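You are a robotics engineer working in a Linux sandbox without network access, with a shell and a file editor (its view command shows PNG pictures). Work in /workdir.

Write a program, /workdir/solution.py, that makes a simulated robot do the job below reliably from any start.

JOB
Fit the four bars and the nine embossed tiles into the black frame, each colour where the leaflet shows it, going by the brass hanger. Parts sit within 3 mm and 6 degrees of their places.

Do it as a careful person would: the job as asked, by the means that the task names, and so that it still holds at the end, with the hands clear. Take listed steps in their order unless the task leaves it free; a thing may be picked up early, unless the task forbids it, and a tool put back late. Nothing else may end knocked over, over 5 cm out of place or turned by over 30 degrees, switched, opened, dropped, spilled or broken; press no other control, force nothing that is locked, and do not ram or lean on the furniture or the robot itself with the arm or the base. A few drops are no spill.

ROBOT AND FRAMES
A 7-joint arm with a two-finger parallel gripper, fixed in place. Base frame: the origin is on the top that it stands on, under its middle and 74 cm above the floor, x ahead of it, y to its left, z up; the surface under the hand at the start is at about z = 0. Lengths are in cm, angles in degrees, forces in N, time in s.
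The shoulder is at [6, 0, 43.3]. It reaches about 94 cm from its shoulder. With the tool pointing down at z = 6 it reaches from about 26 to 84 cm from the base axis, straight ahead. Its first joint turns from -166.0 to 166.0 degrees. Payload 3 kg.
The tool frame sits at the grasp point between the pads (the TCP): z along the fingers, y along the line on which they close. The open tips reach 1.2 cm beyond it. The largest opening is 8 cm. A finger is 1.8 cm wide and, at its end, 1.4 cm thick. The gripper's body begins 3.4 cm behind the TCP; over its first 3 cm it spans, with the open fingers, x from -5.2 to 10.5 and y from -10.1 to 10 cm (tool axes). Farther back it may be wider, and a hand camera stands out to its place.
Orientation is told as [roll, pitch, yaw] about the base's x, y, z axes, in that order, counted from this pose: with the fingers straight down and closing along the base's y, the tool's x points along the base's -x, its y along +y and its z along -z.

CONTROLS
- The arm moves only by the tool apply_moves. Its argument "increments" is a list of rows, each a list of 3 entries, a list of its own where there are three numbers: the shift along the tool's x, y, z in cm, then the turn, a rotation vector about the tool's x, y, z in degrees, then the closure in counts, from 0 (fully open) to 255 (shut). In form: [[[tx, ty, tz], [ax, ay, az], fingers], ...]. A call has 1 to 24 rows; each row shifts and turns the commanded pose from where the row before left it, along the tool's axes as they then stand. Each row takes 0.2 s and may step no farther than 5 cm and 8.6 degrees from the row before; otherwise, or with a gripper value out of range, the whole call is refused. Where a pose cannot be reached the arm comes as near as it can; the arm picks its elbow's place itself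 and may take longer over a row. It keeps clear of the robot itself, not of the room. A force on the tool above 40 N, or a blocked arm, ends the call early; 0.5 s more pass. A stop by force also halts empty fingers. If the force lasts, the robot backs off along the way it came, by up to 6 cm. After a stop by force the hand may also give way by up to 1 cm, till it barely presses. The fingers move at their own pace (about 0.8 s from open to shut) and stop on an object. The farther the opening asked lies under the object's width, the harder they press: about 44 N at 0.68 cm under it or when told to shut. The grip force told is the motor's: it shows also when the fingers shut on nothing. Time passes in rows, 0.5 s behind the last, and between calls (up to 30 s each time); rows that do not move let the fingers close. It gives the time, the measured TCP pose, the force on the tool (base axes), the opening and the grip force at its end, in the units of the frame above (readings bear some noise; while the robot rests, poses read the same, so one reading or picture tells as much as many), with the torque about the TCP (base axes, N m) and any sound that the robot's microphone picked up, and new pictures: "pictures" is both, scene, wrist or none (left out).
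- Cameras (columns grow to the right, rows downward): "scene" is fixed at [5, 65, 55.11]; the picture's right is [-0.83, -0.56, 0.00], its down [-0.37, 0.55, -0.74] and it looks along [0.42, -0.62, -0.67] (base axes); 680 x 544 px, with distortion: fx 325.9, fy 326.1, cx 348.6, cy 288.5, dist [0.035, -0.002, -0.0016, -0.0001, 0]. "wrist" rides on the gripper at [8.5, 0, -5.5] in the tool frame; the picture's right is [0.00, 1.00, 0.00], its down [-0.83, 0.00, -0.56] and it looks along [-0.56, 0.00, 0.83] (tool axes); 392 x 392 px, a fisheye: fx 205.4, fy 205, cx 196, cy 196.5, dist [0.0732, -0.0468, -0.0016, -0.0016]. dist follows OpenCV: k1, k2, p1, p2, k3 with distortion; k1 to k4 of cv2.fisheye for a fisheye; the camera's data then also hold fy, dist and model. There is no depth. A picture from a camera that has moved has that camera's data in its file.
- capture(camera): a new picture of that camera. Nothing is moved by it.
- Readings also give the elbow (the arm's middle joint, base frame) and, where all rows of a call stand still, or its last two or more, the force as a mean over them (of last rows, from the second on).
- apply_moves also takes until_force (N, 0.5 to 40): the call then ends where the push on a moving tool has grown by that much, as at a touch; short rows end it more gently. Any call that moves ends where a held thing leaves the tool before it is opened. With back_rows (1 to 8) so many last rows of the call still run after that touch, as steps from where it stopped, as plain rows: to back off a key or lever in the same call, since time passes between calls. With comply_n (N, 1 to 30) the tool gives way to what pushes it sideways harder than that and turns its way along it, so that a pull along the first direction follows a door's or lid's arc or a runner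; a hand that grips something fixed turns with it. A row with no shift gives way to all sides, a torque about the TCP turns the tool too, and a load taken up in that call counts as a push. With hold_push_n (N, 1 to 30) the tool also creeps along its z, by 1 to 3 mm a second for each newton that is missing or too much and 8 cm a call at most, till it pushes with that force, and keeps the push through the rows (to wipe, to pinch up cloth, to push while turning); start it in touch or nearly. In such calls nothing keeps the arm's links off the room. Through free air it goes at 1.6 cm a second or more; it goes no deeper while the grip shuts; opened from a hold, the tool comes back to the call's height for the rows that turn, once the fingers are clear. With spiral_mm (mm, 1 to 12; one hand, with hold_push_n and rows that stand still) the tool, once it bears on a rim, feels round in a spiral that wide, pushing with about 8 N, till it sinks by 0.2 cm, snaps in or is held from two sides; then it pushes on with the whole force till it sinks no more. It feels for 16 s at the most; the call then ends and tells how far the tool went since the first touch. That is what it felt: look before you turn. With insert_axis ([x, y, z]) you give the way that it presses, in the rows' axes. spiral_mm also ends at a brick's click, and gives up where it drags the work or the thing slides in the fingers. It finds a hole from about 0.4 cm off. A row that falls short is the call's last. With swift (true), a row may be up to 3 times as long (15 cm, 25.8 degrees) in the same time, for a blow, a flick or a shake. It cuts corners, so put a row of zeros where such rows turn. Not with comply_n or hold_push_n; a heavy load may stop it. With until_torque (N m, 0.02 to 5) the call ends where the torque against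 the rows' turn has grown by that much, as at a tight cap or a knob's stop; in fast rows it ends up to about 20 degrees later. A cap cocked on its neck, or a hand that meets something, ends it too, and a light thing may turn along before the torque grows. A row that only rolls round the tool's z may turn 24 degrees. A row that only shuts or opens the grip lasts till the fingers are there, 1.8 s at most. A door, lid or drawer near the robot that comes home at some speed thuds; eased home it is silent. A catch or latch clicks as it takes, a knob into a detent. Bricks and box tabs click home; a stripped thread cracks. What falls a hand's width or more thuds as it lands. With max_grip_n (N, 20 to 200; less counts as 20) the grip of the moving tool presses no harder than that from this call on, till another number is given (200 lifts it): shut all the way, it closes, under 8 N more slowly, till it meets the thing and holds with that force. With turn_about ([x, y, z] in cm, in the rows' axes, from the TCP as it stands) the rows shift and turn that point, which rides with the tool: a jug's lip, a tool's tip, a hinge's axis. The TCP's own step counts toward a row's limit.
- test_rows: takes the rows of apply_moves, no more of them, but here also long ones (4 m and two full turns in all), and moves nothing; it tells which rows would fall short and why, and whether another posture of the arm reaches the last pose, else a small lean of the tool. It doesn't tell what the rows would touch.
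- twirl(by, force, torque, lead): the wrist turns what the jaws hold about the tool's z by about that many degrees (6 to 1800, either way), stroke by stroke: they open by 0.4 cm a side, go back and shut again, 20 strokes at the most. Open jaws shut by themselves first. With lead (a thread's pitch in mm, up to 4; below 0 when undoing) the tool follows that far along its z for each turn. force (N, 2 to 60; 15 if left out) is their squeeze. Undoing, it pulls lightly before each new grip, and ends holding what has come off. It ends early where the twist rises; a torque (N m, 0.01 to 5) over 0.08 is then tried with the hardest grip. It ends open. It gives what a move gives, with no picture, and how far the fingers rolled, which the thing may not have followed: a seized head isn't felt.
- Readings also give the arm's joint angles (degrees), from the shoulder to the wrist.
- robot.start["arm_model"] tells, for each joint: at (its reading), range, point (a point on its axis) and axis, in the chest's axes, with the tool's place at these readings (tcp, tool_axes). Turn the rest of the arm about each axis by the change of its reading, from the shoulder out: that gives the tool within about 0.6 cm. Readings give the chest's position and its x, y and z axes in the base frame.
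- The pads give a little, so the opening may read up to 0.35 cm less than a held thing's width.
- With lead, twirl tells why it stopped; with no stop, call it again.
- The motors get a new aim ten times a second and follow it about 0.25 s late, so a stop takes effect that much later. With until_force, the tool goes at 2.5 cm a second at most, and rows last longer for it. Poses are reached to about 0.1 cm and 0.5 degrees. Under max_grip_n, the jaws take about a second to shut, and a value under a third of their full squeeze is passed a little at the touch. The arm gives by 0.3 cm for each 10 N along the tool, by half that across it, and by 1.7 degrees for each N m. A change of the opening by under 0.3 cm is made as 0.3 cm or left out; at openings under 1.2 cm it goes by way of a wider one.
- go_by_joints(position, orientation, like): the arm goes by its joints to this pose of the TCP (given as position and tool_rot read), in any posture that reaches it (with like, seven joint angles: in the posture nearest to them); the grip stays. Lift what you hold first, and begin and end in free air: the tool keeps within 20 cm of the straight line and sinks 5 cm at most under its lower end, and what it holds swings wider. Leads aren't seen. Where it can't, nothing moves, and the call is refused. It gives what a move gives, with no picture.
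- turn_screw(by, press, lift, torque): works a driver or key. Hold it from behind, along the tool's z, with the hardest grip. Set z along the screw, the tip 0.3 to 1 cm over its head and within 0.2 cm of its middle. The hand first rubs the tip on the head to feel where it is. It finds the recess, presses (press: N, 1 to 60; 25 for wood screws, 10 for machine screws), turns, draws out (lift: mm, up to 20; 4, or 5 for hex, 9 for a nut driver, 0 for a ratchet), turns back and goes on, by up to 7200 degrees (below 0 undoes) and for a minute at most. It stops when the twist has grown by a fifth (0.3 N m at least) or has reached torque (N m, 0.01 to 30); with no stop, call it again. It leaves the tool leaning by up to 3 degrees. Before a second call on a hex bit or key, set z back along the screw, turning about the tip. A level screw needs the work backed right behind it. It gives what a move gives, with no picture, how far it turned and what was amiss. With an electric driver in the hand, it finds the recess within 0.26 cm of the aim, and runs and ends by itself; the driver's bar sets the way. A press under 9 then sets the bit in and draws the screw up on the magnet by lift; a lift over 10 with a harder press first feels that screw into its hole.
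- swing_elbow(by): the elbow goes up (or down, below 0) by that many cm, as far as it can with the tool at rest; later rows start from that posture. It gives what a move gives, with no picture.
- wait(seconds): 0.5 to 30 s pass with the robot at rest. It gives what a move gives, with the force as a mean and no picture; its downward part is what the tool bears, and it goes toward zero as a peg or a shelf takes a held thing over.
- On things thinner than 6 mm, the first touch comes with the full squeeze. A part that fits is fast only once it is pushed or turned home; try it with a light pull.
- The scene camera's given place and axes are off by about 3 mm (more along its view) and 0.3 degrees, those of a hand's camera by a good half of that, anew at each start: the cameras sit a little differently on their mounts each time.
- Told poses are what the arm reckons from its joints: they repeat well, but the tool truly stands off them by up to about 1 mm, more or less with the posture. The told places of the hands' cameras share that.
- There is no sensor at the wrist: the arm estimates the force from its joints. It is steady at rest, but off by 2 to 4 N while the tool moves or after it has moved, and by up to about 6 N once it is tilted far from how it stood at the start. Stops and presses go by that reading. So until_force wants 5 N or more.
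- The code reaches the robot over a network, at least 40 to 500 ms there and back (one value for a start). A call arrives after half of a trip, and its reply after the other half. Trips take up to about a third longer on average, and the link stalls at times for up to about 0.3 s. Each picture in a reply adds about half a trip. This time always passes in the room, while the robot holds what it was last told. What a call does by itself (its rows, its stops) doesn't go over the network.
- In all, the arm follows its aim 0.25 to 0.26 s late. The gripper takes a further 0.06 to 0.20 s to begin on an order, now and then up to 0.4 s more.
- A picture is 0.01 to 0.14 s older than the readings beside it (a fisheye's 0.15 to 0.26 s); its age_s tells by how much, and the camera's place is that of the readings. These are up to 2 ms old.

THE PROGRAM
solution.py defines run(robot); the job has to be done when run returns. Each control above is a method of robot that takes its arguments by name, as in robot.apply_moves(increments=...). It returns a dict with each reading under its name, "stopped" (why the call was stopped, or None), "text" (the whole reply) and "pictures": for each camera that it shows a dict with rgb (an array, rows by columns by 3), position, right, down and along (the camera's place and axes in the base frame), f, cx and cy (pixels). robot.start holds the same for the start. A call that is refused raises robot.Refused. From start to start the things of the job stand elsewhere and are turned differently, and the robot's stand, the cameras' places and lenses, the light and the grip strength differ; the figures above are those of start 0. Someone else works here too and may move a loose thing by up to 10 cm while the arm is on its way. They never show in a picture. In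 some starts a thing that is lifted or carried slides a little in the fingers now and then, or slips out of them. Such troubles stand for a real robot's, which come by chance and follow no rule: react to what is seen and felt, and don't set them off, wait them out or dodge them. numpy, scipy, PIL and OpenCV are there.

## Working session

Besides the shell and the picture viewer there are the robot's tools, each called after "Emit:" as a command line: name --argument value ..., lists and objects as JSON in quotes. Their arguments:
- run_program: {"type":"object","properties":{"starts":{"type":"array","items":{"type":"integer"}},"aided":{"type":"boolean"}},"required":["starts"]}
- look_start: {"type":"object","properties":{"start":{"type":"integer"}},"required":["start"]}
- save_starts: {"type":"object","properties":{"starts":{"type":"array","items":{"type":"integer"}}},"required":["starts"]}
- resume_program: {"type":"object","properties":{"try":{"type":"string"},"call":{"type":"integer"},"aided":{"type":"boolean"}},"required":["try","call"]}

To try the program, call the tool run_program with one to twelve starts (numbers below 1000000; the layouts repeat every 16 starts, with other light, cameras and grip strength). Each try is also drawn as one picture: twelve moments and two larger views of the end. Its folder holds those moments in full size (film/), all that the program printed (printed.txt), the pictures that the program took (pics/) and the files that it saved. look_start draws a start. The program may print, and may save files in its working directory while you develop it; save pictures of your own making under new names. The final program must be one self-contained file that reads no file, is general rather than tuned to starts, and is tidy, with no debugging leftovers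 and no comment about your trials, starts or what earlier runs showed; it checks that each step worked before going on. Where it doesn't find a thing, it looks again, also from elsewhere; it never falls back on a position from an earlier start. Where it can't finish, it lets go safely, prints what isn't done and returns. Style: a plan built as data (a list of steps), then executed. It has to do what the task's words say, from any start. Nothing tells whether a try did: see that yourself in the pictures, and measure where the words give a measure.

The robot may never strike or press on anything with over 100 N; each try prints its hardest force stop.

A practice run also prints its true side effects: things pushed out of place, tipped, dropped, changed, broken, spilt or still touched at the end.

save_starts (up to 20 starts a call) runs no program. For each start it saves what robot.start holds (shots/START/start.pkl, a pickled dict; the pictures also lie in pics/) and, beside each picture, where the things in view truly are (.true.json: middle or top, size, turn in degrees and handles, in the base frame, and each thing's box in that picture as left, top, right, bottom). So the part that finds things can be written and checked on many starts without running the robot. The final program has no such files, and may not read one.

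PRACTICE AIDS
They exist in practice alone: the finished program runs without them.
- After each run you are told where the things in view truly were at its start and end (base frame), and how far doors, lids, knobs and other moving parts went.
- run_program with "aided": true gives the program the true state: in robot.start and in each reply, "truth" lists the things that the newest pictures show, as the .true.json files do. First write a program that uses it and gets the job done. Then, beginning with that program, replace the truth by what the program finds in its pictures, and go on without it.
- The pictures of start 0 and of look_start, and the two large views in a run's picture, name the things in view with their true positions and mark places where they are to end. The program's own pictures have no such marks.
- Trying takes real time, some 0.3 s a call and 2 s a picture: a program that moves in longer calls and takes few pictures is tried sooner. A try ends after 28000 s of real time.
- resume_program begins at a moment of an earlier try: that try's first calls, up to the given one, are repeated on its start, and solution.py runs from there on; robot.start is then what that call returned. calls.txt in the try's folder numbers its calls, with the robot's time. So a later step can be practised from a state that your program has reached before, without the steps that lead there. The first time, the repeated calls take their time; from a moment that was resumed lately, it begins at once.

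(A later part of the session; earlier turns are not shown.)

```bash
cd /workdir && cat src/b_vision.py
```

```text
# ---------------------------------------------------------------- pictures

HUES = {"red": (0, 13, 13, 0.5), "orange": (26, 13, 13, 0.66), "yellow": (50, 13, 15, 0.6), "green": (106, 22, 35, 0.4),
        "teal": (182, 22, 42, 0.42), "blue": (227, 22, 30, 0.42), "purple": (270, 22, 52, 0.33),
        "pink": (327, 22, 42, 0.28)}      # hue, its range on a tile's face and on its shaded sides, least saturation
COLOURS = [*HUES, "silver"]


def above(values, level, softness):
    return np.clip(0.5 + (values - level) / (2 * softness), 0, 1)


def blur(image, width):
    return cv2.GaussianBlur(image, (0, 0), width)


def sample(image, pixels):
    """The image's values at any stack of (column, row) places."""
    pixels = np.asarray(pixels, np.float32)
    flat = np.resize(pixels, (-(-pixels.size // 2048), 1024, 2))
    values = cv2.remap(image, flat, None, cv2.INTER_LINEAR).reshape((-1,) + image.shape[2:])
    return values[:pixels.size // 2].reshape(pixels.shape[:-1] + image.shape[2:])


def grid(xs, ys, z=0.0):
    return np.stack(np.broadcast_arrays(np.asarray(xs)[:, None], np.asarray(ys)[None], z), -1)


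class Camera:
    """What is learnt about the hand camera in a run: its colour cast and the error of its told place."""

    def __init__(self):
        self.white = np.ones(3, np.float32)
        self.error = np.zeros(6)

    def balance(self, views):
        """Takes the brightest neutral area, the leaflet's paper, for white."""
        pixels = np.concatenate([view.raw[view.clear > 0] for view in views])
        least = pixels.min(1)
        self.white = np.median(pixels[least >= np.percentile(least, 98.5)], 0)


class View:
    """One fisheye picture of the hand camera."""

    def __init__(self, camera, picture, tool, opening):
        self.camera, self.tool = camera, tool
        self.raw = picture["rgb"].astype(np.float32) / 255
        self.linear = self.raw ** 1.8
        self.unlined = cv2.morphologyEx(self.linear, cv2.MORPH_CLOSE, np.ones((3, 3)))      # without engraved lines
        self.told = pose(picture["position"])
        axes = np.transpose([picture[name] for name in ("right", "down", "along")])
        self.told[:3, :3] = Rotation.from_matrix(axes).as_matrix()
        self.focal = np.array([picture["f"], picture["fy"]])
        self.middle = np.array([picture["cx"], picture["cy"]])
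        self.angles = np.linspace(0, 1.3, 600)
        self.radii = self.angles * np.polyval([*picture["dist"][3::-1], 1], self.angles ** 2)
        self.clear = self.free_pixels(opening)
        self.maps = {}

    @property
    def pose(self):
        return self.told @ pose(*self.camera.error.reshape(2, 3))

    def project(self, points, camera_pose=None):
        T = self.pose if camera_pose is None else camera_pose
        seen = (points - T[:3, 3]) @ T[:3, :3]
        aside = np.hypot(seen[..., 0], seen[..., 1]) + 1e-9
        radius = np.interp(np.arctan2(aside, seen[..., 2]), self.angles, self.radii, right=9)
        return seen[..., :2] * (radius / aside)[..., None] * self.focal + self.middle

    def rays(self, pixels):
        aside = (pixels - self.middle) / self.focal
        angle = np.interp(np.linalg.norm(aside, axis=-1, keepdims=True), self.radii, self.angles)
        return np.concatenate([unit(aside) * np.sin(angle), np.cos(angle)], -1) @ self.pose[:3, :3].T

    def cast(self, solids, pixels):
        """For each pixel: how far off the nearest of the (shape, pose) solids is, and which face of which."""
        rays, eye = self.rays(pixels).reshape(-1, 3), self.pose[:3, 3]
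        depth, face = np.full(len(rays), np.inf), np.full(len(rays), -1.0)
        for number, (shape, T) in enumerate(solids, 1):
            far, which = shape.cast((eye - T[:3, 3]) @ T[:3, :3], rays @ T[:3, :3])
            face = np.where(far < depth, 10000 * number + which, face)
            depth = np.minimum(far, depth)
        return depth.reshape(pixels.shape[:-1]), face.reshape(pixels.shape[:-1])

    def free_pixels(self, opening):
        """1 where the picture shows the room, 0 on the hand and outside the lens's circle."""
        rows, columns = self.raw.shape[:2]
        pixels = grid(np.arange(0.5, rows, 2), np.arange(0.5, columns, 2))[..., 1::-1]
        hand = [(HAND, self.tool)] + [(FINGER, T) for T in finger_poses(self.tool, opening)]
        in_circle = np.linalg.norm((pixels - self.middle) / self.focal, axis=-1) < 1.03
        free = np.isinf(self.cast(hand, pixels)[0]) & in_circle
        free = cv2.resize(free.astype(np.float32), (columns, rows), interpolation=cv2.INTER_NEAREST)
        return cv2.erode(free, np.ones((5, 5)), borderValue=0)

    def shows(self, pixels):
        return sample(self.clear, pixels) > 0.99

    def likeness(self, kind, shaded=False):
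        """For each pixel, from 0 to 1: how much it looks like that kind of thing."""
        if (kind, shaded) not in self.maps:
            rgb = blur(self.raw, 0.7) / self.camera.white
            hue, saturation, value = cv2.split(cv2.cvtColor(rgb, cv2.COLOR_RGB2HSV))
            if kind in HUES:
                middle, *ranges, least = HUES[kind]
                like = above(-np.abs(wrap(hue - middle)), -ranges[shaded], 4) * above(saturation, least, 0.06)
            elif kind == "silver":
                grain = blur(np.abs(np.log((value + 0.05) / (blur(value, 2) + 0.05))), 2.5)
                embossed = 0.4 + 0.6 * above(grain, 0.025, 0.012)
                like = above(-saturation, -0.14, 0.04) * above(value, 0.33, 0.08) * embossed
            elif kind == "grey":
                like = above(-saturation, -0.2, 0.08)
            elif kind == "paper":
                like = above(-saturation, -0.1, 0.05) * above(value, 0.6, 0.1)
            elif kind == "wood":
                like = above(-np.abs(hue - 35), -16, 4) * above(saturation, 0.16, 0.04)
            elif kind == "pale":
                like = above(np.log(rgb[..., 0] + rgb[..., 1] + 0.1), 0.4, 0.5)
            else:
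                like = above(-np.log(value + 0.05), 0.7, 0.6)
                if kind == "dark":      # these bars are reddish, unlike shadows
                    reddish = 0.3 + 0.7 * above(-np.abs(wrap(hue - 2)), -25, 5)
                    like = (0.3 + 0.7 * like) * above(-value, -0.6, 0.1) * reddish
            self.maps[kind, shaded] = like.astype(np.float32)
        return self.maps[kind, shaded]


# ---------------------------------------------------------------- finding things

FLAT_SPREAD = (1, 1, 0.01, 0.01, 0.01, 3)      # how far a pose may be off: x, y, z, then the turns about them
FRAME_SPREAD = (1, 1, 0.03, 0.1, 0.1, 5)
BAR_SPREAD = (1, 0.4, 0.3, 0.01, 4, 3)
LOOSE_SPREAD = {TILE: (0.5, 0.5, 0.4, 7, 7, 12), DARK_BAR: BAR_SPREAD, PALE_BAR: BAR_SPREAD}
HELD_SPREAD = (0.5, 0.05, 0.3, 0.7, 5, 0.5)
SEATED_SPREAD = (0.15, 0.15, 0.3, 3, 3, 2)


def table_ends(views):
    """How far to the right and to the left the table's wood is seen to reach; beyond that are the walls."""
    ys, wooden = np.arange(-70, 120, 0.5), []
    for view in views:
        pixels = view.project(grid(np.arange(26, 42), ys))
        red, _, blue = np.log(sample(blur(view.raw, 1), pixels) + 0.02).T
        warmth, seen = np.median(red - blue, 1), view.shows(pixels).mean(0) > 0.7
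        wooden.extend(ys[seen & (warmth > np.percentile(warmth[seen], 90) - 0.17)])
    return min(wooden), max(wooden)


def sweep(thing, views, searched):
    """Contrasts and rough poses of a thing that lies flat, best first, from a top view of the searched ground."""
    cell, shape = 0.25, thing.shape
    origin, level, period, step = {FRAME: (0, 1.5, 90, 3), TILE: (BOARD + 1.1, 0, 90, 15),
                                   DARK_BAR: (BOARD + 0.6, -0.1, 180, 3), PALE_BAR: (BOARD + 0.6, 0.1, 180, 3)}[shape]
    ground = grid(np.arange(5, 66, cell), np.arange(-42, 88, cell), origin + level)
    total, weights = 0, 1e-9
    for view in views:
        pixels = view.project(ground)
        weight = view.shows(pixels) * (20 / np.linalg.norm(ground - view.pose[:3, 3], axis=-1)) ** 8
        total, weights = total + weight * sample(view.likeness(thing.kind), pixels), weights + weight
    top_view = (total / weights).astype(np.float32)
    span = np.arange(-13, 13.1, cell)
    scores = []
    for yaw in range(0, period, step):
        points = carry(spin(-yaw), grid(span, span, level).reshape(-1, 3))
        gap = shape.distance(points)
        beside = (gap > 0.5) & (gap < 1.4)
        inside, left, right = [cv2.filter2D(top_view, -1, (mask / mask.sum()).reshape(len(span), -1))
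                               for mask in (gap < 0, beside & (points[:, 1] > 0), beside & (points[:, 1] < 0))]
        scores.append(inside - np.maximum(left, right))
    best, yaws = np.max(scores, 0), np.argmax(scores, 0) * step
    best[(cv2.erode(weights, np.ones((9, 9))) < 1e-4) | ~searched(ground)] = 0
    peaks = np.argwhere((best > 0.08) & (best == cv2.dilate(best, np.ones((11, 11)))))
    return [(best[i, j], pose((*ground[i, j, :2], origin), (0, 0, yaws[i, j])))
            for i, j in sorted(peaks, key=lambda peak: -best[tuple(peak)])]


def outline_match(thing, poses, views, width):
    """For a stack of poses: the contrast across the thing's outline, and the share of the outline in sight."""
    shape = thing.figure
    if thing.kind in ("silver", "grey"):        # only its top shows: its sides mirror what lies round it
        shape = max(TILE_FACES, key=lambda face: unit(face.low + face.high) @ poses[0, 2, :3])
    pick = slice(None, None, -(-len(shape.points) // 160))
    points, normals = shape.points[pick], [normal[pick] for normal in shape.normals]
    inner, outer = [carry(poses, points + side * width * sum(normals)) for side in (-1, 1)]
    total = seen = outline = 0
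    for view in views:
        eye = carry(inverse(poses), view.pose[None, :3, 3])
        first, second = [((eye - points) * normal).sum(-1) > 0 for normal in normals]
        pixels = view.project(inner), view.project(outer)
        counted = (first != second) & view.shows(pixels[0]) & view.shows(pixels[1])
        likes, colours = [[sample(image, p) for p in pixels] for image in (view.likeness(thing.kind, True), view.raw)]
        step = np.minimum(np.linalg.norm(colours[0] - colours[1], axis=-1), 0.25)
        total += ((np.minimum(likes[0] - likes[1], 0.6) + 1.6 * step) * counted).sum(-1)
        seen, outline = seen + counted.sum(-1), outline + (first != second).sum(-1)
    return total / (seen + 0.1 * outline), seen / outline


def search(thing, views, guess, spread, widths=(0.55, 0.45, 0.35, 0.3, 0.25, 0.2, 0.15, 0.12), count=400):
    """The pose near a guess whose outline suits the pictures best, by ever narrower random trials."""
    random = np.random.default_rng(0)
    spread = np.asarray(spread, float)
    middle, scatter = np.zeros(6), np.eye(6)
    for width in widths:
        trials = random.multivariate_normal(middle, scatter, count)
        poses = guess @ pose((trials * spread)[:, :3], (trials * spread)[:, 3:])
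        merit = outline_match(thing, poses, views, width)[0] - 0.004 * (trials ** 2).sum(1)
        best = trials[np.argsort(-merit)[:30]]
        middle, scatter = best.mean(0), 1.3 * np.cov(best.T) + 0.002 * np.eye(6)
    return guess @ pose(*(middle * spread).reshape(2, 3))


def edge_marks(shape, T, view, solids, reach):
    """Edge samples that show free of other edges, and where, in which direction and how plainly they are found."""
    points = carry(T, shape.points)
    pixels = view.project(points)
    across = unit(view.project(points + 0.01 * shape.tangents @ T[:3, :3].T) - pixels)[:, ::-1] * (1, -1)
    numbers = np.flatnonzero(view.shows(pixels + 2 * across) & view.shows(pixels - 2 * across))
    if len(numbers):
        probes = pixels[numbers, None] + across[numbers, None] * np.array([-3, -0.05, 0.05, 3])[:, None]
        depth, face = view.cast([(shape, T)] + solids, probes)
        in_front = np.abs(depth[:, 1:3].min(1) - np.linalg.norm(points[numbers] - view.pose[:3, 3], axis=1)) < 0.4
        own = np.round(face / 10000) == 1
        face = np.where((own[:, 1] != own[:, 2])[:, None] & own, 0, face)
        alone = (face[:, 0] == face[:, 1]) & (face[:, 1] != face[:, 2]) & (face[:, 2] == face[:, 3])
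        numbers = numbers[in_front & alone]
    pixels, across = pixels[numbers], across[numbers]
    if not len(numbers):
        return shape.points[numbers], pixels, across, np.zeros(0)
    if shape is TILE:       # its face is patterned: the outermost step is the edge
        across *= np.sign(((pixels - view.project(carry(T, np.array([[0, 0, 1.0]])))) * across).sum(1, keepdims=True))
    shift, strength = find_steps(view.unlined if shape is TILE else view.linear, pixels, across, reach, shape is TILE)
    return shape.points[numbers], pixels + shift[:, None] * across, across, strength


def find_steps(image, pixels, across, reach, outermost):
    """How far across from each pixel the colour makes a step, and how plain the step is, from 0 to 1."""
    steps, rows = np.arange(-reach - 1.5, reach + 1.6, 0.5), np.arange(len(pixels))
    lines, ahead = pixels[:, None] + steps[:, None] * across[:, None], across[:, None, ::-1] * (-1, 1)
    profile = np.mean([sample(image, lines + shift * ahead) for shift in (-2, -1, 0, 1, 2)], 0)
    slope = np.linalg.norm(profile[:, 4:] - profile[:, :-4], axis=-1)
    peaks = slope[:, 1:-1] * (slope[:, 1:-1] >= slope[:, :-2]) * (slope[:, 1:-1] > slope[:, 2:])
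    merit = peaks * np.exp(-(steps[3:-3] / reach) ** 2)
    if outermost:
        farther = np.maximum.accumulate(peaks[:, :0:-1], axis=1)[:, ::-1]
        merit[:, :-1] *= np.where(farther > 0.3 * peaks[:, :-1], 0.1, 1)
    at = 1 + merit.argmax(1)
    before, peak, after = slope[rows, at - 1], slope[rows, at], slope[rows, at + 1]
    shift = steps[at + 2] + 0.25 * np.clip((after - before) / np.maximum(2 * peak - before - after, 1e-6), -1, 1)
    return shift, peaks.any(1) * np.clip(peak / (np.linalg.norm(profile[rows, at + 2], axis=-1) + 0.05) / 0.4, 0, 1)


def fit_edges(shape, start, views, prior, spread, solids=(), reaches=(4, 2.5, 2, 1.5), riders=(), camera_spread=None):
    """Moves a pose, and if asked the camera's error too, till the shape's edges lie on those in the pictures.
    Riders are parts that go along with it. Gives the pose and the share of the samples that found an edge close by."""
    camera = views[0].camera
    values = offsets(inverse(prior) @ start)
    if camera_spread:
        values, spread = np.r_[values, camera.error], [*spread, *camera_spread]

    def marks_in(view, T):
        marks = [edge_marks(shape, T, view, [*solids, *((part.shape, T @ part.slot) for part in riders)], reach)]
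        for part in riders:
            if part.shape is not TILE:      # tiles have too much play to tell
                others = [(other.shape, T @ other.slot) for other in riders if other is not part]
                points, *rest = edge_marks(part.figure, T @ part.slot, view, [(shape, T), *solids, *others], reach)
                marks.append((carry(part.slot, points), *rest))
        return [np.concatenate(column) for column in zip(*marks)]

    def misses(values):
        T = prior @ pose(values[:3], values[3:6])
        if camera_spread:
            camera.error = values[6:]
        return np.concatenate([((view.project(carry(T, points)) - found) * across).sum(1)
                               for view, (points, found, across, _) in zip(views, marks)])

    for reach in reaches:
        marks = [marks_in(view, prior @ pose(values[:3], values[3:6])) for view in views]
        strength = np.concatenate([mark[3] for mark in marks])
        miss = misses(values)
        slopes = np.array([(misses(values + step) - miss) / 0.01 for step in 0.01 * np.diag(spread)])
        change = np.zeros(len(values))
        for leeway in np.geomspace(reach, reach / 5, 8):
            weighted = slopes * strength ** 2 / (1 + ((miss + change @ slopes) / leeway) ** 2)
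            change = -np.linalg.solve(weighted @ slopes.T + 0.5 * np.eye(len(values)),
                                      weighted @ miss + 0.5 * values / spread)
        values = values + change * spread
        miss = misses(values)
    return prior @ pose(values[:3], values[3:6]), np.sum((np.abs(miss) < 0.8) & (strength > 0.25)) / (len(miss) + 5)


@dataclass
class Sighting:
    pose: np.ndarray
    grade: float        # from 0 to 1: how well the pictures bear it out


def best_of(sightings):
    return max(sightings, key=lambda sighting: sighting.grade, default=Sighting(None, 0))


def sight(thing, views, start, prior, spread, solids, favour=1.0):
    T, support = fit_edges(thing.figure, start, views, prior, spread, solids, (3, 2, 1.5))
    return Sighting(T, favour * support * outline_match(thing, T[None], views, 0.2)[0][0])


def sight_near(thing, views, guess, spread, solids):
    return best_of(sight(thing, views, start, guess, spread, solids)
                   for start in (guess, search(thing, views, guess, spread)))


def sight_lying(part, views, guess, spread, solids):
    """A loose part near a guess: flat on the table, a board or another thing, or leaning from one on to the other."""
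    shape, view = part.shape, min(views, key=lambda view: apart(view.pose, guess))

    def lowered(T, ground):
        ray = T[:3, 3] - view.pose[:3, 3]
        return pose(ray * (ground - part.underside(T)) / ray[2]) @ T

    def gap(T):
        return min([other.distance(carry(inverse(at) @ T, shape.points)).min()
                    for other, at in solids if apart(at, T) < 21], default=9)

    tops = tops_under(shape, guess, solids)
    free = [sight_near(part, views, start, spread, solids) for start in [guess, *(lowered(guess, top) for top in tops)]]
    sightings = [Sighting(seen.pose, seen.grade * (1.1 if gap(seen.pose) < 0.25 else 0.4)) for seen in free]
    T = best_of(free).pose
    wood = wood_share(part, T, view, solids)
    grounds = {0: np.interp(wood, (0.5, 0.92), (0.4, 1.1)), BOARD: np.interp(wood, (0.75, 0.95), (1.1, 0.5))}
    grounds.update(dict.fromkeys(tops, 1.1))
    rests = [(levelled(rough), ground, FLAT_SPREAD, favour) for ground, favour in grounds.items()
             for rough in ((T, guess) if shape is TILE else (T,))]
    if shape is TILE:
        leans = [(T, tilt(T) > 8)]
        leans += [(levelled(T) @ turn @ pose(turn=(0, 12, 0)), 0.85 * (wood > 0.5)) for turn in part.turns]
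    else:
        leans = [(levelled(T) @ pose(turn=(0, slope, 0)), 1) for slope in (-3.7, 3.7)]
    if 0.15 < wood < 0.96:
        rests += [(lean, 0, spread * (1, 1, 0.1, 0.5, 0.2, 1), favour) for lean, favour in leans]
    for rough, ground, leeway, favour in rests:
        if favour > 0.5:
            found = start = lowered(rough, ground)
            if shape is not TILE:
                found = search(part, views, start, np.multiply(leeway, 0.6), (0.4, 0.25, 0.15), 200)
            sightings.append(sight(part, views, found, start, leeway, solids, favour))
    DEBUG.append((wood, sightings))  # dev
    return best_of(Sighting(seen.pose, seen.grade * np.interp(gap(seen.pose), (-0.5, -0.25), (0.4, 1)))
                   for seen in sightings)


def sight_tumbled(part, views, guess, spread, solids):
    """A tile near a guess that may also stand on a side or lean steeply; which way round it is, this doesn't tell."""
    sightings = [sight_lying(part, views, levelled(guess), spread, solids)]
    for yaw, slope in [(yaw, 90) for yaw in range(0, 180, 30)] + [(yaw, 50) for yaw in range(0, 360, 45)]:
        start = pose((*guess[:2, 3], 2.5), (0, 0, yaw)) @ pose(turn=(0, slope, 0))
        seen = sight_near(part, views, start, np.array((0.6, 0.8, 0.8, 12, 10, 5)), solids)
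        sightings.append(Sighting(seen.pose, 0.9 * seen.grade))
    DEBUG.append(sightings)  # dev
    return best_of(sightings)


def embossing(T, views, solids):
    """How plainly the upper face of a tile at T is patterned, in each picture that shows that face."""
    span = np.arange(-1.5, 1.51, 0.1)
    points = carry(T, grid(span, span, 1.0))
    values = []
    for view in views:
        pixels, eye = view.project(points), view.pose[:3, 3]
        hidden = view.cast(solids, pixels[::5, ::5])[0] < np.linalg.norm(points[::5, ::5] - eye, axis=-1)
        if unit(eye - T[:3, 3]) @ T[:3, 2] > 0.25 and view.shows(pixels).all() and not hidden.any():
            patch = np.log(sample(view.raw, pixels) + 0.1)
            values.append(np.abs(blur(patch, 1) - blur(patch, 4)).mean())
    return values


def tops_under(shape, T, solids):
    """The heights at which the solids would bear a part that came down at T."""
    tops = set()
    for other, at in solids:
        points = carry(inverse(at) @ T, shape.points)[:, None, :2]
        under = ((points > other.bulk[:, 0, :2]) & (points < other.bulk[:, 1, :2])).all(-1).any(0)
        tops.update(np.round((at[2, 3] + other.bulk[under, 1, 2]) / 0.2) * 0.2)
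    return sorted(tops)


def wood_share(part, T, view, solids):
    """How much of the nearest ground that shows round a part is the bare table."""
    points = part.shape.points
    rings = np.array([carry(levelled(T), points + np.sign(points) * distance) for distance in (0.8, 1.5, 2.2)])
    pixels = view.project(rings * (1, 1, 0))
    bare = view.shows(pixels) & np.isinf(view.cast([(part.shape, T)] + solids, pixels)[0])
    return np.mean([0.6, *sample(view.likeness("wood"), pixels)[bare & (bare.cumsum(0) == 1)]])


def hanger_turn(T, views, scale=1.0, height=1.45):
    """The quarter turn that points the x axis of a frame at T to its hanger, or None where that is not plain."""
    angles = np.radians(np.arange(-100, 101, 10))
    ring = 0.6 * np.stack([np.cos(angles), np.sin(angles), 0 * angles], -1)
    rings = scale * (ring + grid([9.45], [0, -1.9, 1.9], height)[0, :, None])
    scores = []
    for side in range(4):
        contrasts = []
        for view in views:
            pixels = view.project(carry(T @ spin(90 * side), rings))
            colours = np.log(sample(view.raw, pixels) + 0.05)
            _, green, blue = (colours[0] - colours[1:]).T
            if view.shows(pixels).all():
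                contrasts.append(np.percentile((green - blue + 0.5 * np.abs(green)).min(1), 40))
        scores.append(np.mean(contrasts) if contrasts else 0)
    second, best = np.sort(scores)[-2:]
    note("hanger", np.array(scores))  # dev
    return spin(90 * np.argmax(scores)) if best > max(0.08, 2.5 * second) else None


def find_leaflet(leaflet, views):
    feet = pose(grid(np.arange(36, 64), np.arange(-15, 60, 1.5), 0.5).reshape(-1, 3))
    best, guess = 0, None
    for yaw in range(-20, 21, 4):
        poses = feet @ spin(yaw) @ pose(turn=(0, LEAFLET_LEAN, 0))
        merits = np.prod(outline_match(leaflet, poses, views, 0.8), 0)
        if merits.max() > best:
            best, guess = merits.max(), poses[merits.argmax()]
    if guess is None:
        return None
    spread = (0.7, 1.5, 0.3, 1, 2, 2)
    T, support = fit_edges(LEAFLET, search(leaflet, views, guess, spread), views, guess, spread)
    note("leaflet", offsets(T), support)  # dev
    return T if support > 0.6 else None


def read_leaflet(T, view):
    """From the drawing "from above": the colour of each cell, and whether the pale bars run towards the hanger."""
    scale = 0.506
    span = np.linspace(-8.2, 8.2, 21)
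    sides = np.concatenate([carry(spin(90 * side), grid([8.2, 9.6], span)) for side in range(4)], 1)
    corner = grid(np.arange(4, 9, 0.1), np.arange(-18, -12, 0.1)).reshape(-1, 3)
    drawings = T @ pose(turn=(0, -90, 0)) @ pose(corner)
    wall, paper = [sample(view.likeness("black"), view.project(carry(drawings, scale * line))).mean(1)
                   for line in sides]
    drawing = drawings[np.argmax(wall - paper)]
    turn = hanger_turn(drawing, [view], scale, 0)
    if turn is None or not view.shows(view.project(carry(drawing, scale * sides))).all():
        return None

    def looks(kind, points):
        return sample(view.likeness(kind), view.project(carry(drawing @ turn, scale * points))).mean()

    cells = list(itertools.product((1, 0, -1), repeat=2))
    patch = np.linspace(-1.2, 1.2, 7)
    likes = np.array([[looks(colour, grid(PITCH * row + patch, PITCH * column + patch)) for colour in COLOURS]
                      for row, column in cells])
    chosen = linear_sum_assignment(likes, maximize=True)
    stripes = grid(span * 0.8, [-PITCH / 2, PITCH / 2])
    note("cells", likes[chosen], looks("pale", stripes), looks("pale", stripes[..., [1, 0, 2]]))  # dev
    if np.sort(likes[chosen])[1] < 0.3:
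        return None
    return ({cells[cell]: COLOURS[colour] for cell, colour in zip(*chosen)},
            looks("pale", stripes) > looks("pale", stripes[..., [1, 0, 2]]))
```

```bash
cd /workdir && cat src/c_arm.py src/d_bench.py
```

```text
# ---------------------------------------------------------------- the arm

SHOULDER = np.array([6.0, 0.0, 43.3])
YAW_MIDDLE = 45      # the middle of the wrist's range, counted from the way the arm points
FULL_OPENING = 8.0


def radii(points):
    return np.linalg.norm((points - SHOULDER)[..., :2], axis=-1)


def azimuth(T):
    x, y, _ = T[:3, 3] - SHOULDER
    return np.degrees(np.arctan2(y, x))


def cramp(T):
    """By how much the wrist comes nearer to the shoulder than the elbow likes."""
    wrist = backed(T, 20.7)[:3, 3] - SHOULDER
    inward = np.cross(T[:3, 2], np.cross(wrist * (1, 1, 0), T[:3, 2]))
    return max(0.0, 22 - np.linalg.norm(wrist - 8.8 * unit(inward)))


def yaw_and_lean(T):
    """Splits a tool pose's turn into a yaw that the wrist can wind to and the lean that is left."""
    turn = Rotation.from_matrix((T @ TOOL_DOWN)[:3, :3])
    yaw = 2 * np.degrees(np.arctan2(*turn.as_quat()[2:]))
    middle = azimuth(T) + YAW_MIDDLE
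    return middle + wrap(yaw - middle), offsets(spin(-yaw) @ T @ TOOL_DOWN)[3:]


def between(start, end, step=4.5, turn=8.0):
    """Tool poses on a straight line after start, up to end."""
    (yaw0, lean0), (yaw1, lean1) = yaw_and_lean(start), yaw_and_lean(end)
    shift = end[:3, 3] - start[:3, 3]
    count = int(max(np.linalg.norm(shift) / step, (abs(yaw1 - yaw0) + np.linalg.norm(lean1 - lean0)) / turn)) + 1
    return [pose(start[:3, 3] + t * shift, (0, 0, yaw0 + t * (yaw1 - yaw0)))
            @ pose(turn=lean0 + t * (lean1 - lean0)) @ TOOL_DOWN for t in np.arange(1, count + 1) / count]


def along(stops, **pace):
    return [T for start, end in zip(stops, stops[1:]) for T in between(start, end, **pace)]


class Linkage:
    """The arm's joints. Postures come in stacks, each a row of seven angles."""

    END_MARGINS = np.array([10, 10, 90, 1.3, 80, 4, 8])

    def __init__(self, start):
        model, chest = start["arm_model"], np.array(start["chest position"])
        self.known, (self.low, self.high) = np.array(model["at"]), np.transpose(model["range"])
        self.points, self.axes = (model["point"] + chest)[:, None], unit(np.array(model["axis"]))[:, None]
        turn = Rotation.from_matrix(np.transpose(model["tool_axes"]))
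        self.tool = pose(model["tcp"] + chest, turn.as_rotvec(degrees=True))
        self.twists = np.zeros((7, 4, 4))
        self.twists[:, :3, :3] = np.cross(np.eye(3), self.axes)
        self.twists[:, :3, 3] = np.cross(self.points, self.axes)[:, 0]

    def lay_out(self, postures):
        """For each posture: the tool's pose, and a point on each joint's axis and its direction."""
        change = np.radians(postures - self.known)[..., None, None]
        turns = np.eye(4) + np.sin(change) * self.twists + (1 - np.cos(change)) * self.twists @ self.twists
        chain = np.stack(list(itertools.accumulate(turns.swapaxes(0, 1), np.matmul)), 1)
        axes = self.axes @ chain[..., :3, :3].swapaxes(-1, -2)
        return chain[:, -1] @ self.tool, carry(chain, self.points)[:, :, 0], axes[:, :, 0]

    def slopes(self, postures):
        """The tool's poses, and how they shift and turn with each joint."""
        tools, points, axes = self.lay_out(postures)
        shifts = np.radians(np.cross(axes, tools[:, None, :3, 3] - points))
        return tools, np.concatenate([shifts, axes], -1).swapaxes(1, 2)

    def follow(self, postures, poses):
        """The postures at each of the poses, if the arm gets from one to the next by the least joint motion."""
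        for T in poses:
            for _ in range(2):
                tools, slopes = self.slopes(postures)
                misses = np.hstack([(T - tools)[:, :3, 3], offsets(T @ inverse(tools))[:, 3:]])
                postures = postures + (np.linalg.pinv(slopes) @ misses[..., None])[..., 0]
            yield postures

    def swivelled(self, posture, by):
        """Postures that differ from one by so many degrees, with the tool staying about where it is."""
        idle = np.linalg.svd(self.slopes(posture[None])[1][0])[2][-1]
        return posture + np.outer(by, idle * np.sign(idle[2]))

    def plain(self, T, swivel):
        """The posture for a tool pose with the elbow high, or swivelled from there to one side."""
        way = azimuth(T)
        postures = np.array([[way, 10, 0, 150, 0, 20, way - yaw_and_lean(T)[0]]])
        *_, postures = self.follow(postures, between(self.lay_out(postures)[0][0], T))
        for _ in range(6):
            postures = next(self.follow(self.swivelled(postures[0], [swivel / 6]), [T]))
        return postures[0]

    def ease(self, postures):
        """By how many degrees the joints keep off their ends, beyond a margin."""
        return (np.minimum(postures - self.low, self.high - postures) - self.END_MARGINS).min()

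    def knuckles(self, postures):
        """The middles of the balls that stand for the elbow, and of those for the wrist."""
        _, points, axes = self.lay_out(postures)
        return [np.concatenate([points[:, joint] + aside * axes[:, joint] for aside in asides])
                for joint, asides in ((3, (-5.5, 5.5)), (5, (0, 7.5)))]


class Arm:
    """Moves the tool to poses in the base frame and keeps the last readings."""

    def __init__(self, robot, room):
        self.robot, self.room = robot, room     # room tells how near some points come to the walls and the leaflet
        self.reading = robot.start
        self.linkage = Linkage(robot.start)
        self.aim = self.tool
        self.asked = FULL_OPENING

    @property
    def tool(self):
        T = pose(self.reading["position"])
        T[:3, :3] = Rotation.from_euler("xyz", self.reading["tool_rot"], degrees=True).as_matrix()
        return T @ TOOL_DOWN

    @property
    def opening(self):
        return self.reading["opening"]

    @property
    def posture(self):
        return np.array(self.reading["joint angles"])

    @property
    def twisted(self):
        """Whether the elbow or the wrist has swung far to one side, from where less is in reach."""
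        return abs(self.posture[2]) > 25 or abs(self.posture[4]) > 45

    def holds(self, part):
        return abs(self.opening - part.width + 0.1) < 0.35

    def rows(self, poses):
        closure = int(round(255 * (1 - self.asked / FULL_OPENING)))
        steps = [offsets(inverse(a) @ b).tolist() for a, b in zip([self.aim] + poses, poses)]
        return [[step[:3], step[3:], closure] for step in steps]

    def link_room(self, postures):
        """The room that elbow and wrist have beyond their margins, from the walls, the arm's foot and the table."""
        elbows, wrists = self.linkage.knuckles(postures)
        return min(self.room(np.concatenate([elbows, wrists])) - 8, radii(wrists).min() - 14.5, wrists[:, 2].min() - 14)

    def at_ease(self, stops, slack=0.0):
        """Whether the joints will keep off their ends and the links off the room, or at least get no nearer."""
        poses = along([self.aim, *stops])
        doubt = min(len(poses) / 3, 7)
        forecast = self.linkage.follow(self.linkage.swivelled(self.posture, (-doubt, 0, doubt)), [self.aim, *poses])
        spares = (np.array([self.linkage.ease(postures), self.link_room(postures)]) for postures in forecast)
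        least = np.minimum(next(spares) - 0.2, -slack)
        return all((spare >= least).all() for spare in spares)

    def reaches(self, stops, slack=0.0):
        """Whether the stops are well within reach: at the edge of it, the arm may throw its elbow sideways."""
        if not self.at_ease(stops, slack):
            return False
        nearer = [pose((0.4 * slack - 0.7) * (unit((T[:3, 3] - SHOULDER) * (1, 1, 0)) + (0, 0, 1))) @ T for T in stops]
        try:
            answer = self.robot.test_rows(increments=self.rows(along([self.aim, *nearer], step=25, turn=60)))
        except self.robot.Refused:
            return False
        return "fall short" not in answer["text"]

    def imagined(self, T, swivel):
        """The arm as it would stand after a swing to T, for forecasts only."""
        other = copy.copy(self)
        other.aim, other.reading = T, {"joint angles": self.linkage.plain(T, swivel)}
        other.reaches = other.at_ease
        return other

    def move(self, *stops, step=4.5, turn=8.0, rest=0, picture=False, **guards):
        """Goes through the stops and rests for some rows; tells whether it got there."""
        poses = along([self.aim, *stops], step=step, turn=turn)
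        poses += (poses[-1:] or [self.aim]) * rest
        size = 14 if step > 4 else 24
        while poses:
            batch, poses = poses[:size], poses[size:]
            extra = {"pictures": "wrist"} if picture and not poses else {}
            self.reading = self.robot.apply_moves(increments=self.rows(batch), **guards, **extra)
            self.aim = batch[-1]
            if self.reading["stopped"] or "out of reach" in self.reading["text"]:
                self.aim = self.tool
                return False
            if poses and not self.at_ease(poses[:size], 1.3):
                note("off the forecast", np.round(self.posture))  # dev
                return False
        if apart(self.aim, self.tool) > 0.2:
            self.aim = self.tool
        return True

    def grip(self, opening):
        self.asked = opening
        self.move(rest=1)
        self.move(rest=2)

    def swing(self, goal, swivel, passable):
        """Goes by the joints to the plain posture at the goal, if all on the way is passable; tells whether it did."""
        postures = np.linspace(self.posture, self.linkage.plain(goal, swivel), 30)
        if (self.link_room(postures) < min(self.link_room(postures[:1]) - 0.2, 0)
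                or not all(map(passable, self.linkage.lay_out(postures)[0]))):
            return False
        turn = Rotation.from_matrix((goal @ TOOL_DOWN)[:3, :3]).as_euler("xyz", degrees=True)
        try:
            self.reading = self.robot.go_by_joints(position=goal[:3, 3].tolist(), orientation=turn.tolist(),
                                                   like=postures[-1].tolist())
        except self.robot.Refused:
            return False
        self.aim = self.tool
        return not self.reading["stopped"]

# ---------------------------------------------------------------- room to move

@dataclass(frozen=True)
class Margins:
    tips: float     # between the fingers, or a part in them, and what lies on the table
    body: float     # between all else


SWINGING = Margins(1.2, 1.4)
TRAVELLING = Margins(0.5, 0.9)
PLANNED = Margins(0.15, 0.9)
RELEASING = Margins(0.15, 0.35)
LEAST = Margins(0.05, 0.35)


class Bench:
    """What is known of the things on the table, and the room that they leave the hand."""

    def __init__(self):
        self.leaflet = Thing("paper", LEAFLET)
        self.frame = Thing("black", FRAME)
        self.parts = [Thing(kind, shape) for kind, shape in [("dark", DARK_BAR), ("pale", PALE_BAR)] * 2]
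        self.parts += [Thing(colour, TILE) for colour in COLOURS]
        self.hanger_seen = False
        self.ends = (-np.inf, np.inf)       # the y of the walls to the right and left

    def put_frame(self, T):
        self.frame.pose = T
        for part in self.parts:
            if part.slot is not None:
                part.pose = T @ part.slot

    @property
    def fitted(self):
        return [part for part in self.parts if part.slot is not None]

    def solids(self, but=None):
        return [(thing.shape, thing.pose) for thing in [self.frame, *self.parts]
                if thing is not but and thing.pose is not None]

    def gap(self, points, but=None):
        """How near the points come to the table and the things that lie on it."""
        nearest = points[:, 2].min()
        for shape, T in self.solids(but):
            local = (points - T[:3, 3]) @ T[:3, :3]
            local = local[((local > shape.low - 1.5) & (local < shape.high + 1.5)).all(1)]
            if len(local):
                nearest = min(nearest, shape.distance(local).min())
        return nearest

    def neighbours(self, part):
        """The loose parts within a hand's reach of a part, nearest first."""
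        points = carry(part.pose, part.shape.points)
        gaps = {other: other.shape.distance(carry(inverse(other.pose), points)).min() for other in self.parts
                if other is not part and other.pose is not None and other.slot is None}
        return sorted((other for other in gaps if gaps[other] < 4), key=gaps.get)

    def vacant(self, part, T):
        """Whether the core of a part at T is mostly outside the things known so far."""
        core = carry(T, grid(np.linspace(-0.7, 0.7, 9) * part.shape.high[0], [0]).reshape(-1, 3))
        return np.mean([self.gap(point[None], part) > 0 for point in core]) > 0.5

    def room(self, points):
        """How near the points come to the walls and the leaflet."""
        nearest = min(points[:, 1].min() - self.ends[0], self.ends[1] - points[:, 1].max())
        if self.leaflet.pose is not None:
            nearest = min(nearest, LEAFLET_BULK.distance(carry(inverse(self.leaflet.pose), points)).min())
        return nearest - 0.4

    def spare(self, tool, opening, held=None, grip=None, margins=PLANNED):
        """The room that the hand, and a part held at grip, have beyond their margins; below 0 means too near."""
        body = carry(tool, HAND_POINTS)
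        tips = np.concatenate([carry(T, FINGER.points) for T in finger_poses(tool, opening)])
        if grip is not None:
            tips = np.concatenate([tips, carry(tool @ grip, held.shape.points)])
        everything = np.concatenate([body, tips])
        robot = min(STAND.distance(everything).min(), radii(body).min() - FOOT_RADIUS)
        berth = min(robot, self.room(everything), self.gap(body, held), body[:, 2].min() - BOARD)
        return min(berth - margins.body, self.gap(tips, held) - margins.tips)

    def clear(self, stops, *hand, least=0.0, margins=PLANNED):
        return all(self.spare(T, *hand, margins=margins) >= least for T in reversed(along(stops, step=2, turn=10)))

    def routes(self, start, goal, *hand):
        """Lists of stops that lead clear of everything to the goal, low and direct ones first."""
        least = max(min(0, *[self.spare(T, *hand, margins=TRAVELLING) for T in (start, goal)]), -0.55)
        least = min(least, self.spare(start, *hand, margins=TRAVELLING)) - 0.05
        ends = np.array([start[2, 3], goal[2, 3]])
        profiles = {tuple(levels) for levels in (ends, [min(ends)] * 2, [max(ends)] * 2)}
        found = []
        for rise, lane, (first, last) in itertools.product((0, 1.5, 5), (None, 33, 29, 38), profiles):
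            stops = [moved_to(start, x, first + rise) for x in (None, lane)]
            stops += [moved_to(goal, x, last + rise) for x in (lane, None)] + [goal]
            stops = [T for T, before in zip(stops, [start] + stops) if not np.allclose(T, before)] or [goal]
            way = along([start, *stops], step=4, turn=20)
            found.append((rise + 0.15 * len(way) + 0.3 * sum(map(cramp, way)), stops))
        for _, stops in sorted(found, key=lambda entry: entry[0]):
            if self.clear([start, *stops], *hand, least=least, margins=TRAVELLING):
                yield stops

    def open_ground(self, ground):
        """Where on the ground a thing may lie: off the robot's stand and the leaflet."""
        points = ground.reshape(-1, 3)
        free = STAND.distance(points * (1, 1, 0) + (0, 0, 8)) > 1
        if self.leaflet.pose is not None:
            ahead, aside, _ = carry(inverse(levelled(self.leaflet.pose)), points).T
            free &= (ahead < -0.5) | (np.abs(aside) > 23 + ahead)
        return free.reshape(ground.shape[:-1])

    def free_spots(self, part, near, views):
        """Poses on level ground with room all round where a part can be set down for a while, nearest first."""
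        length, width, half_height = part.shape.high + (1, 1, 0)
        patch = grid(np.linspace(-length, length, 15), np.linspace(-width, width, 7), BOARD).reshape(-1, 3)
        spots = []
        ys = np.arange(self.ends[0] + 20, self.ends[1] - 20, 2)
        for x, y, yaw in itertools.product(range(26, 40, 2), ys, (0,) if part.shape is TILE else (0, 90)):
            points = carry(pose((x, y, 0), (0, 0, yaw)), patch)
            view = min(views, key=lambda view: abs(view.pose[1, 3] - y))
            pixels = view.project(points)
            wood = sample(view.likeness("wood"), pixels).mean()
            if abs(wood - 0.5) > 0.46 and view.shows(pixels).all() and self.gap(points + (0, 0, 0.8)) > 1.4:
                spots.append(pose((x, y, half_height + (BOARD if wood < 0.5 else 0)), (0, 0, yaw)))
        return sorted(spots, key=lambda T: apart(T, near) + 3 * abs(T[0, 3] - 32))


# ---------------------------------------------------------------- grasps

LOOK_BACK = 6.0      # the hand looks at a part from this far behind its grasp,
LOOK_AFTER = 5.5     # and from this far behind where it has let it go
PLAYS = [(1.4, 2.1), (1.0, 1.4), (0.8, 0.8)]     # how much wider than a part the hand opens, given so much room
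SWING_TOLLS = {0: 1.5, -35: 3, 35: 3, -60: 4.5}      # the cost of first swinging the elbow to that swivel
CARRY = {TILE: 4.0, DARK_BAR: 3.0, PALE_BAR: 3.0}     # height of a carried part's underside
ENTRY = [(-0.18, -0.18, -0.3, 1, 1),     # shifts towards the corner, depth, shares of the roll and of the pitch
         (-0.18, -0.18, 0.21, 1, 1),
         (0.14, -0.18, 0.21, 1, 1),
         (0.19, -0.18, 0.21, 1, 0),
         (0.19, 0.16, 0.21, 1, 0),
         (0.19, 0.24, 0.3, 0, 0)]


@dataclass
class Transfer:
    """A way to take a part and set it down."""
    source: np.ndarray      # the part's pose, turned so that the fingers close along its y
    hold: np.ndarray        # the open tool in the part's axes
    grip: np.ndarray        # the part in the shut tool's axes
    goal: np.ndarray        # the part's pose when set down
    opening: float = None
    drop: float = None      # it is let go this far above the goal
    cost: float = None

    @property
    def grasp(self):
        return self.source @ self.hold


def holds(shape):
    """Cost, hold and grip of each way to put the pads on the sides of a part."""
    leans = [(0, pitch) for pitch in (0, 10, -10, 19, -19, 26, -26, 31, -31, 36, -36, 42)]
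    shifts, depths = (0, 0.8, -0.8), (1.3, 0.7)
    if shape is not TILE:
        leans += itertools.product((8, -8, 15, -15), (0, 10, -10))
        shifts, depths = shifts + (5.4, -5.4), (0.9,)
    ways = list(itertools.product(leans, shifts, depths))
    if shape is TILE:       # by its raised end, when it has caught on a wall between other tiles
        ways += itertools.product([(0, 19), (0, -19)], (1.2, -1.2), (0.9,))
    for (roll, pitch), shift, depth in ways:
        heel = 0.95 * np.sin(np.radians(abs(pitch)))
        if depth - heel > 0.52:
            hold = backed(pose((shift, 0, shape.high[2] - depth + heel), (0, pitch, 0)) @ TOOL_DOWN, 1.2)
            cost = 0.1 * abs(pitch) + 0.3 * abs(roll) + 1.5 * np.sqrt(abs(shift)) + 3 * (depths[0] - depth)
            yield cost, pose((0, 0, 0.012 * abs(roll)), (roll, 0, 0)) @ hold, inverse(hold)


def turning_holds(source):
    """The same for a tile that is to be turned over: the pads take two upright sides, the fingers aim at its middle."""
    upright = np.degrees(np.arctan2(source[2, 0], source[2, 2]))
    for pitch, short in itertools.product((26, -26, 15, -15, 0, 34, 42), (0, 0.8)):
        hold = backed(pose(turn=(0, upright + pitch, 0)) @ TOOL_DOWN, 1.2 + short)
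        if abs(source[2, 1]) < 0.4 and TILE.distance(carry(hold, np.array([[0, 0, 1.2]])))[0] < -0.6:
            yield 0.1 * abs(abs(pitch) - 26) + short, hold, inverse(hold)


def tipped(part, spot, slope):
    """The poses in which a part touches down on a spot with its face so far off level, one to each side."""
    poses = [spot @ turn @ pose(turn=(0, slope, 0)) for turn in part.turns]
    return [raised(T, part.underside(spot) - part.underside(T)) for T in poses]


def winding(*tools):
    """A cost for turning the wrist from each of these poses to the next, and for nearing its ends."""
    yaws = np.array([yaw_and_lean(T)[0] - azimuth(T) - YAW_MIDDLE for T in tools])
    return np.abs(np.diff(yaws)).sum() / 200 + np.maximum(np.abs(yaws[1:]) - 135, 0).sum() / 10


def lifted(part, tool, grip):
    """The tool drawn back along its fingers till the part is at carrying height."""
    return backed(tool, max(CARRY[part.shape] - part.underside(tool @ grip), 1.5) / -tool[2, 2])


def hovering(part, goal, grip):
    """The tool with the part at carrying height over its goal."""
    return raised(goal, CARRY[part.shape] - part.underside(goal)) @ inverse(grip)


def ready_pose(bench, grasp):
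    """A pose in free air that is turned like a grasp; None if there is none."""
    places = [(x, np.clip(grasp[1, 3] + y, bench.ends[0] + 20, bench.ends[1] - 20), z)
              for y in (0, 10, -10) for x, z in ((36, 16), (36, 21), (40, 21), (32, 16))]
    poses = (pose(place - grasp[:3, 3]) @ grasp for place in places)
    return next((T for T in poses if cramp(T) == 0 and bench.spare(T, FULL_OPENING, margins=SWINGING) > 0), None)


def release_opening(part):
    return part.width + 0.7


def lowest_drop(bench, part, goal, grip, drops=(0.05, 0.3, 0.5, 0.7, 0.9), margins=PLANNED):
    """How far above its goal a part has to be let go for the fingers to clear its neighbours; None if too far."""
    for drop in drops:
        stops = [raised(goal, drop + height) @ inverse(grip) for height in (6, 0)]
        if bench.clear(stops, release_opening(part), part, margins=margins):
            return drop
    return None


def entry(part, goal, corner):
    """Poses that dip one corner of a part into its place, slide it against the two walls there and level it."""
    roll, pitch = (5, 5) if part.shape is TILE else (14, 1.6)
    x, y = corner
    pivot = part.shape.high * (x, y, -1)
    return [goal @ pose(pivot + (x * ahead, y * aside, RIM - FLOOR - depth))
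            @ pose(turn=(-y * roll * rolled, x * pitch * pitched, 0)) @ pose(-pivot)
            for ahead, aside, depth, rolled, pitched in ENTRY]


def transfers(bench, part, goals, start, shunned):
    """Ways to bring a part to one of the goals that touch nothing else, best first."""
    queue, widths = [], {}
    takes = [(source, *way) for source in part.pose @ part.turns
             for way in (turning_holds(source) if part.tumbled else holds(part.shape))]
    for source, cost, hold, grip in takes:
        cost += 5 * sum(alike(source @ hold, grasp) for grasp in shunned)
        for goal in [goal @ turn for goal in goals for turn in part.turns]:
            tools = backed(source @ hold, LOOK_BACK), hovering(part, goal, grip)
            if tilt(tools[1] @ TOOL_DOWN) < 46:
                heapq.heappush(queue, (cost + winding(start, *tools) + 0.1 * sum(map(cramp, tools)), len(queue),
                                       Transfer(source, hold, grip, goal)))
    while queue:
        cost, number, way = heapq.heappop(queue)
        if way.drop is not None:
            way.cost = cost
            yield way
            continue
        key, descent = way.grasp.tobytes(), [backed(way.grasp, LOOK_BACK), way.grasp]
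        if key not in widths:
            plays = (play for play, room in PLAYS if bench.clear(descent, part.width + room))
            widths[key] = next((part.width + play for play in plays), None)
        way.opening = widths[key]
        way.drop = way.opening and lowest_drop(bench, part, way.goal, way.grip)
        if way.drop:
            heapq.heappush(queue, (cost + 2 * way.drop + 2 * (part.width + 1.4 - way.opening), number, way))
```

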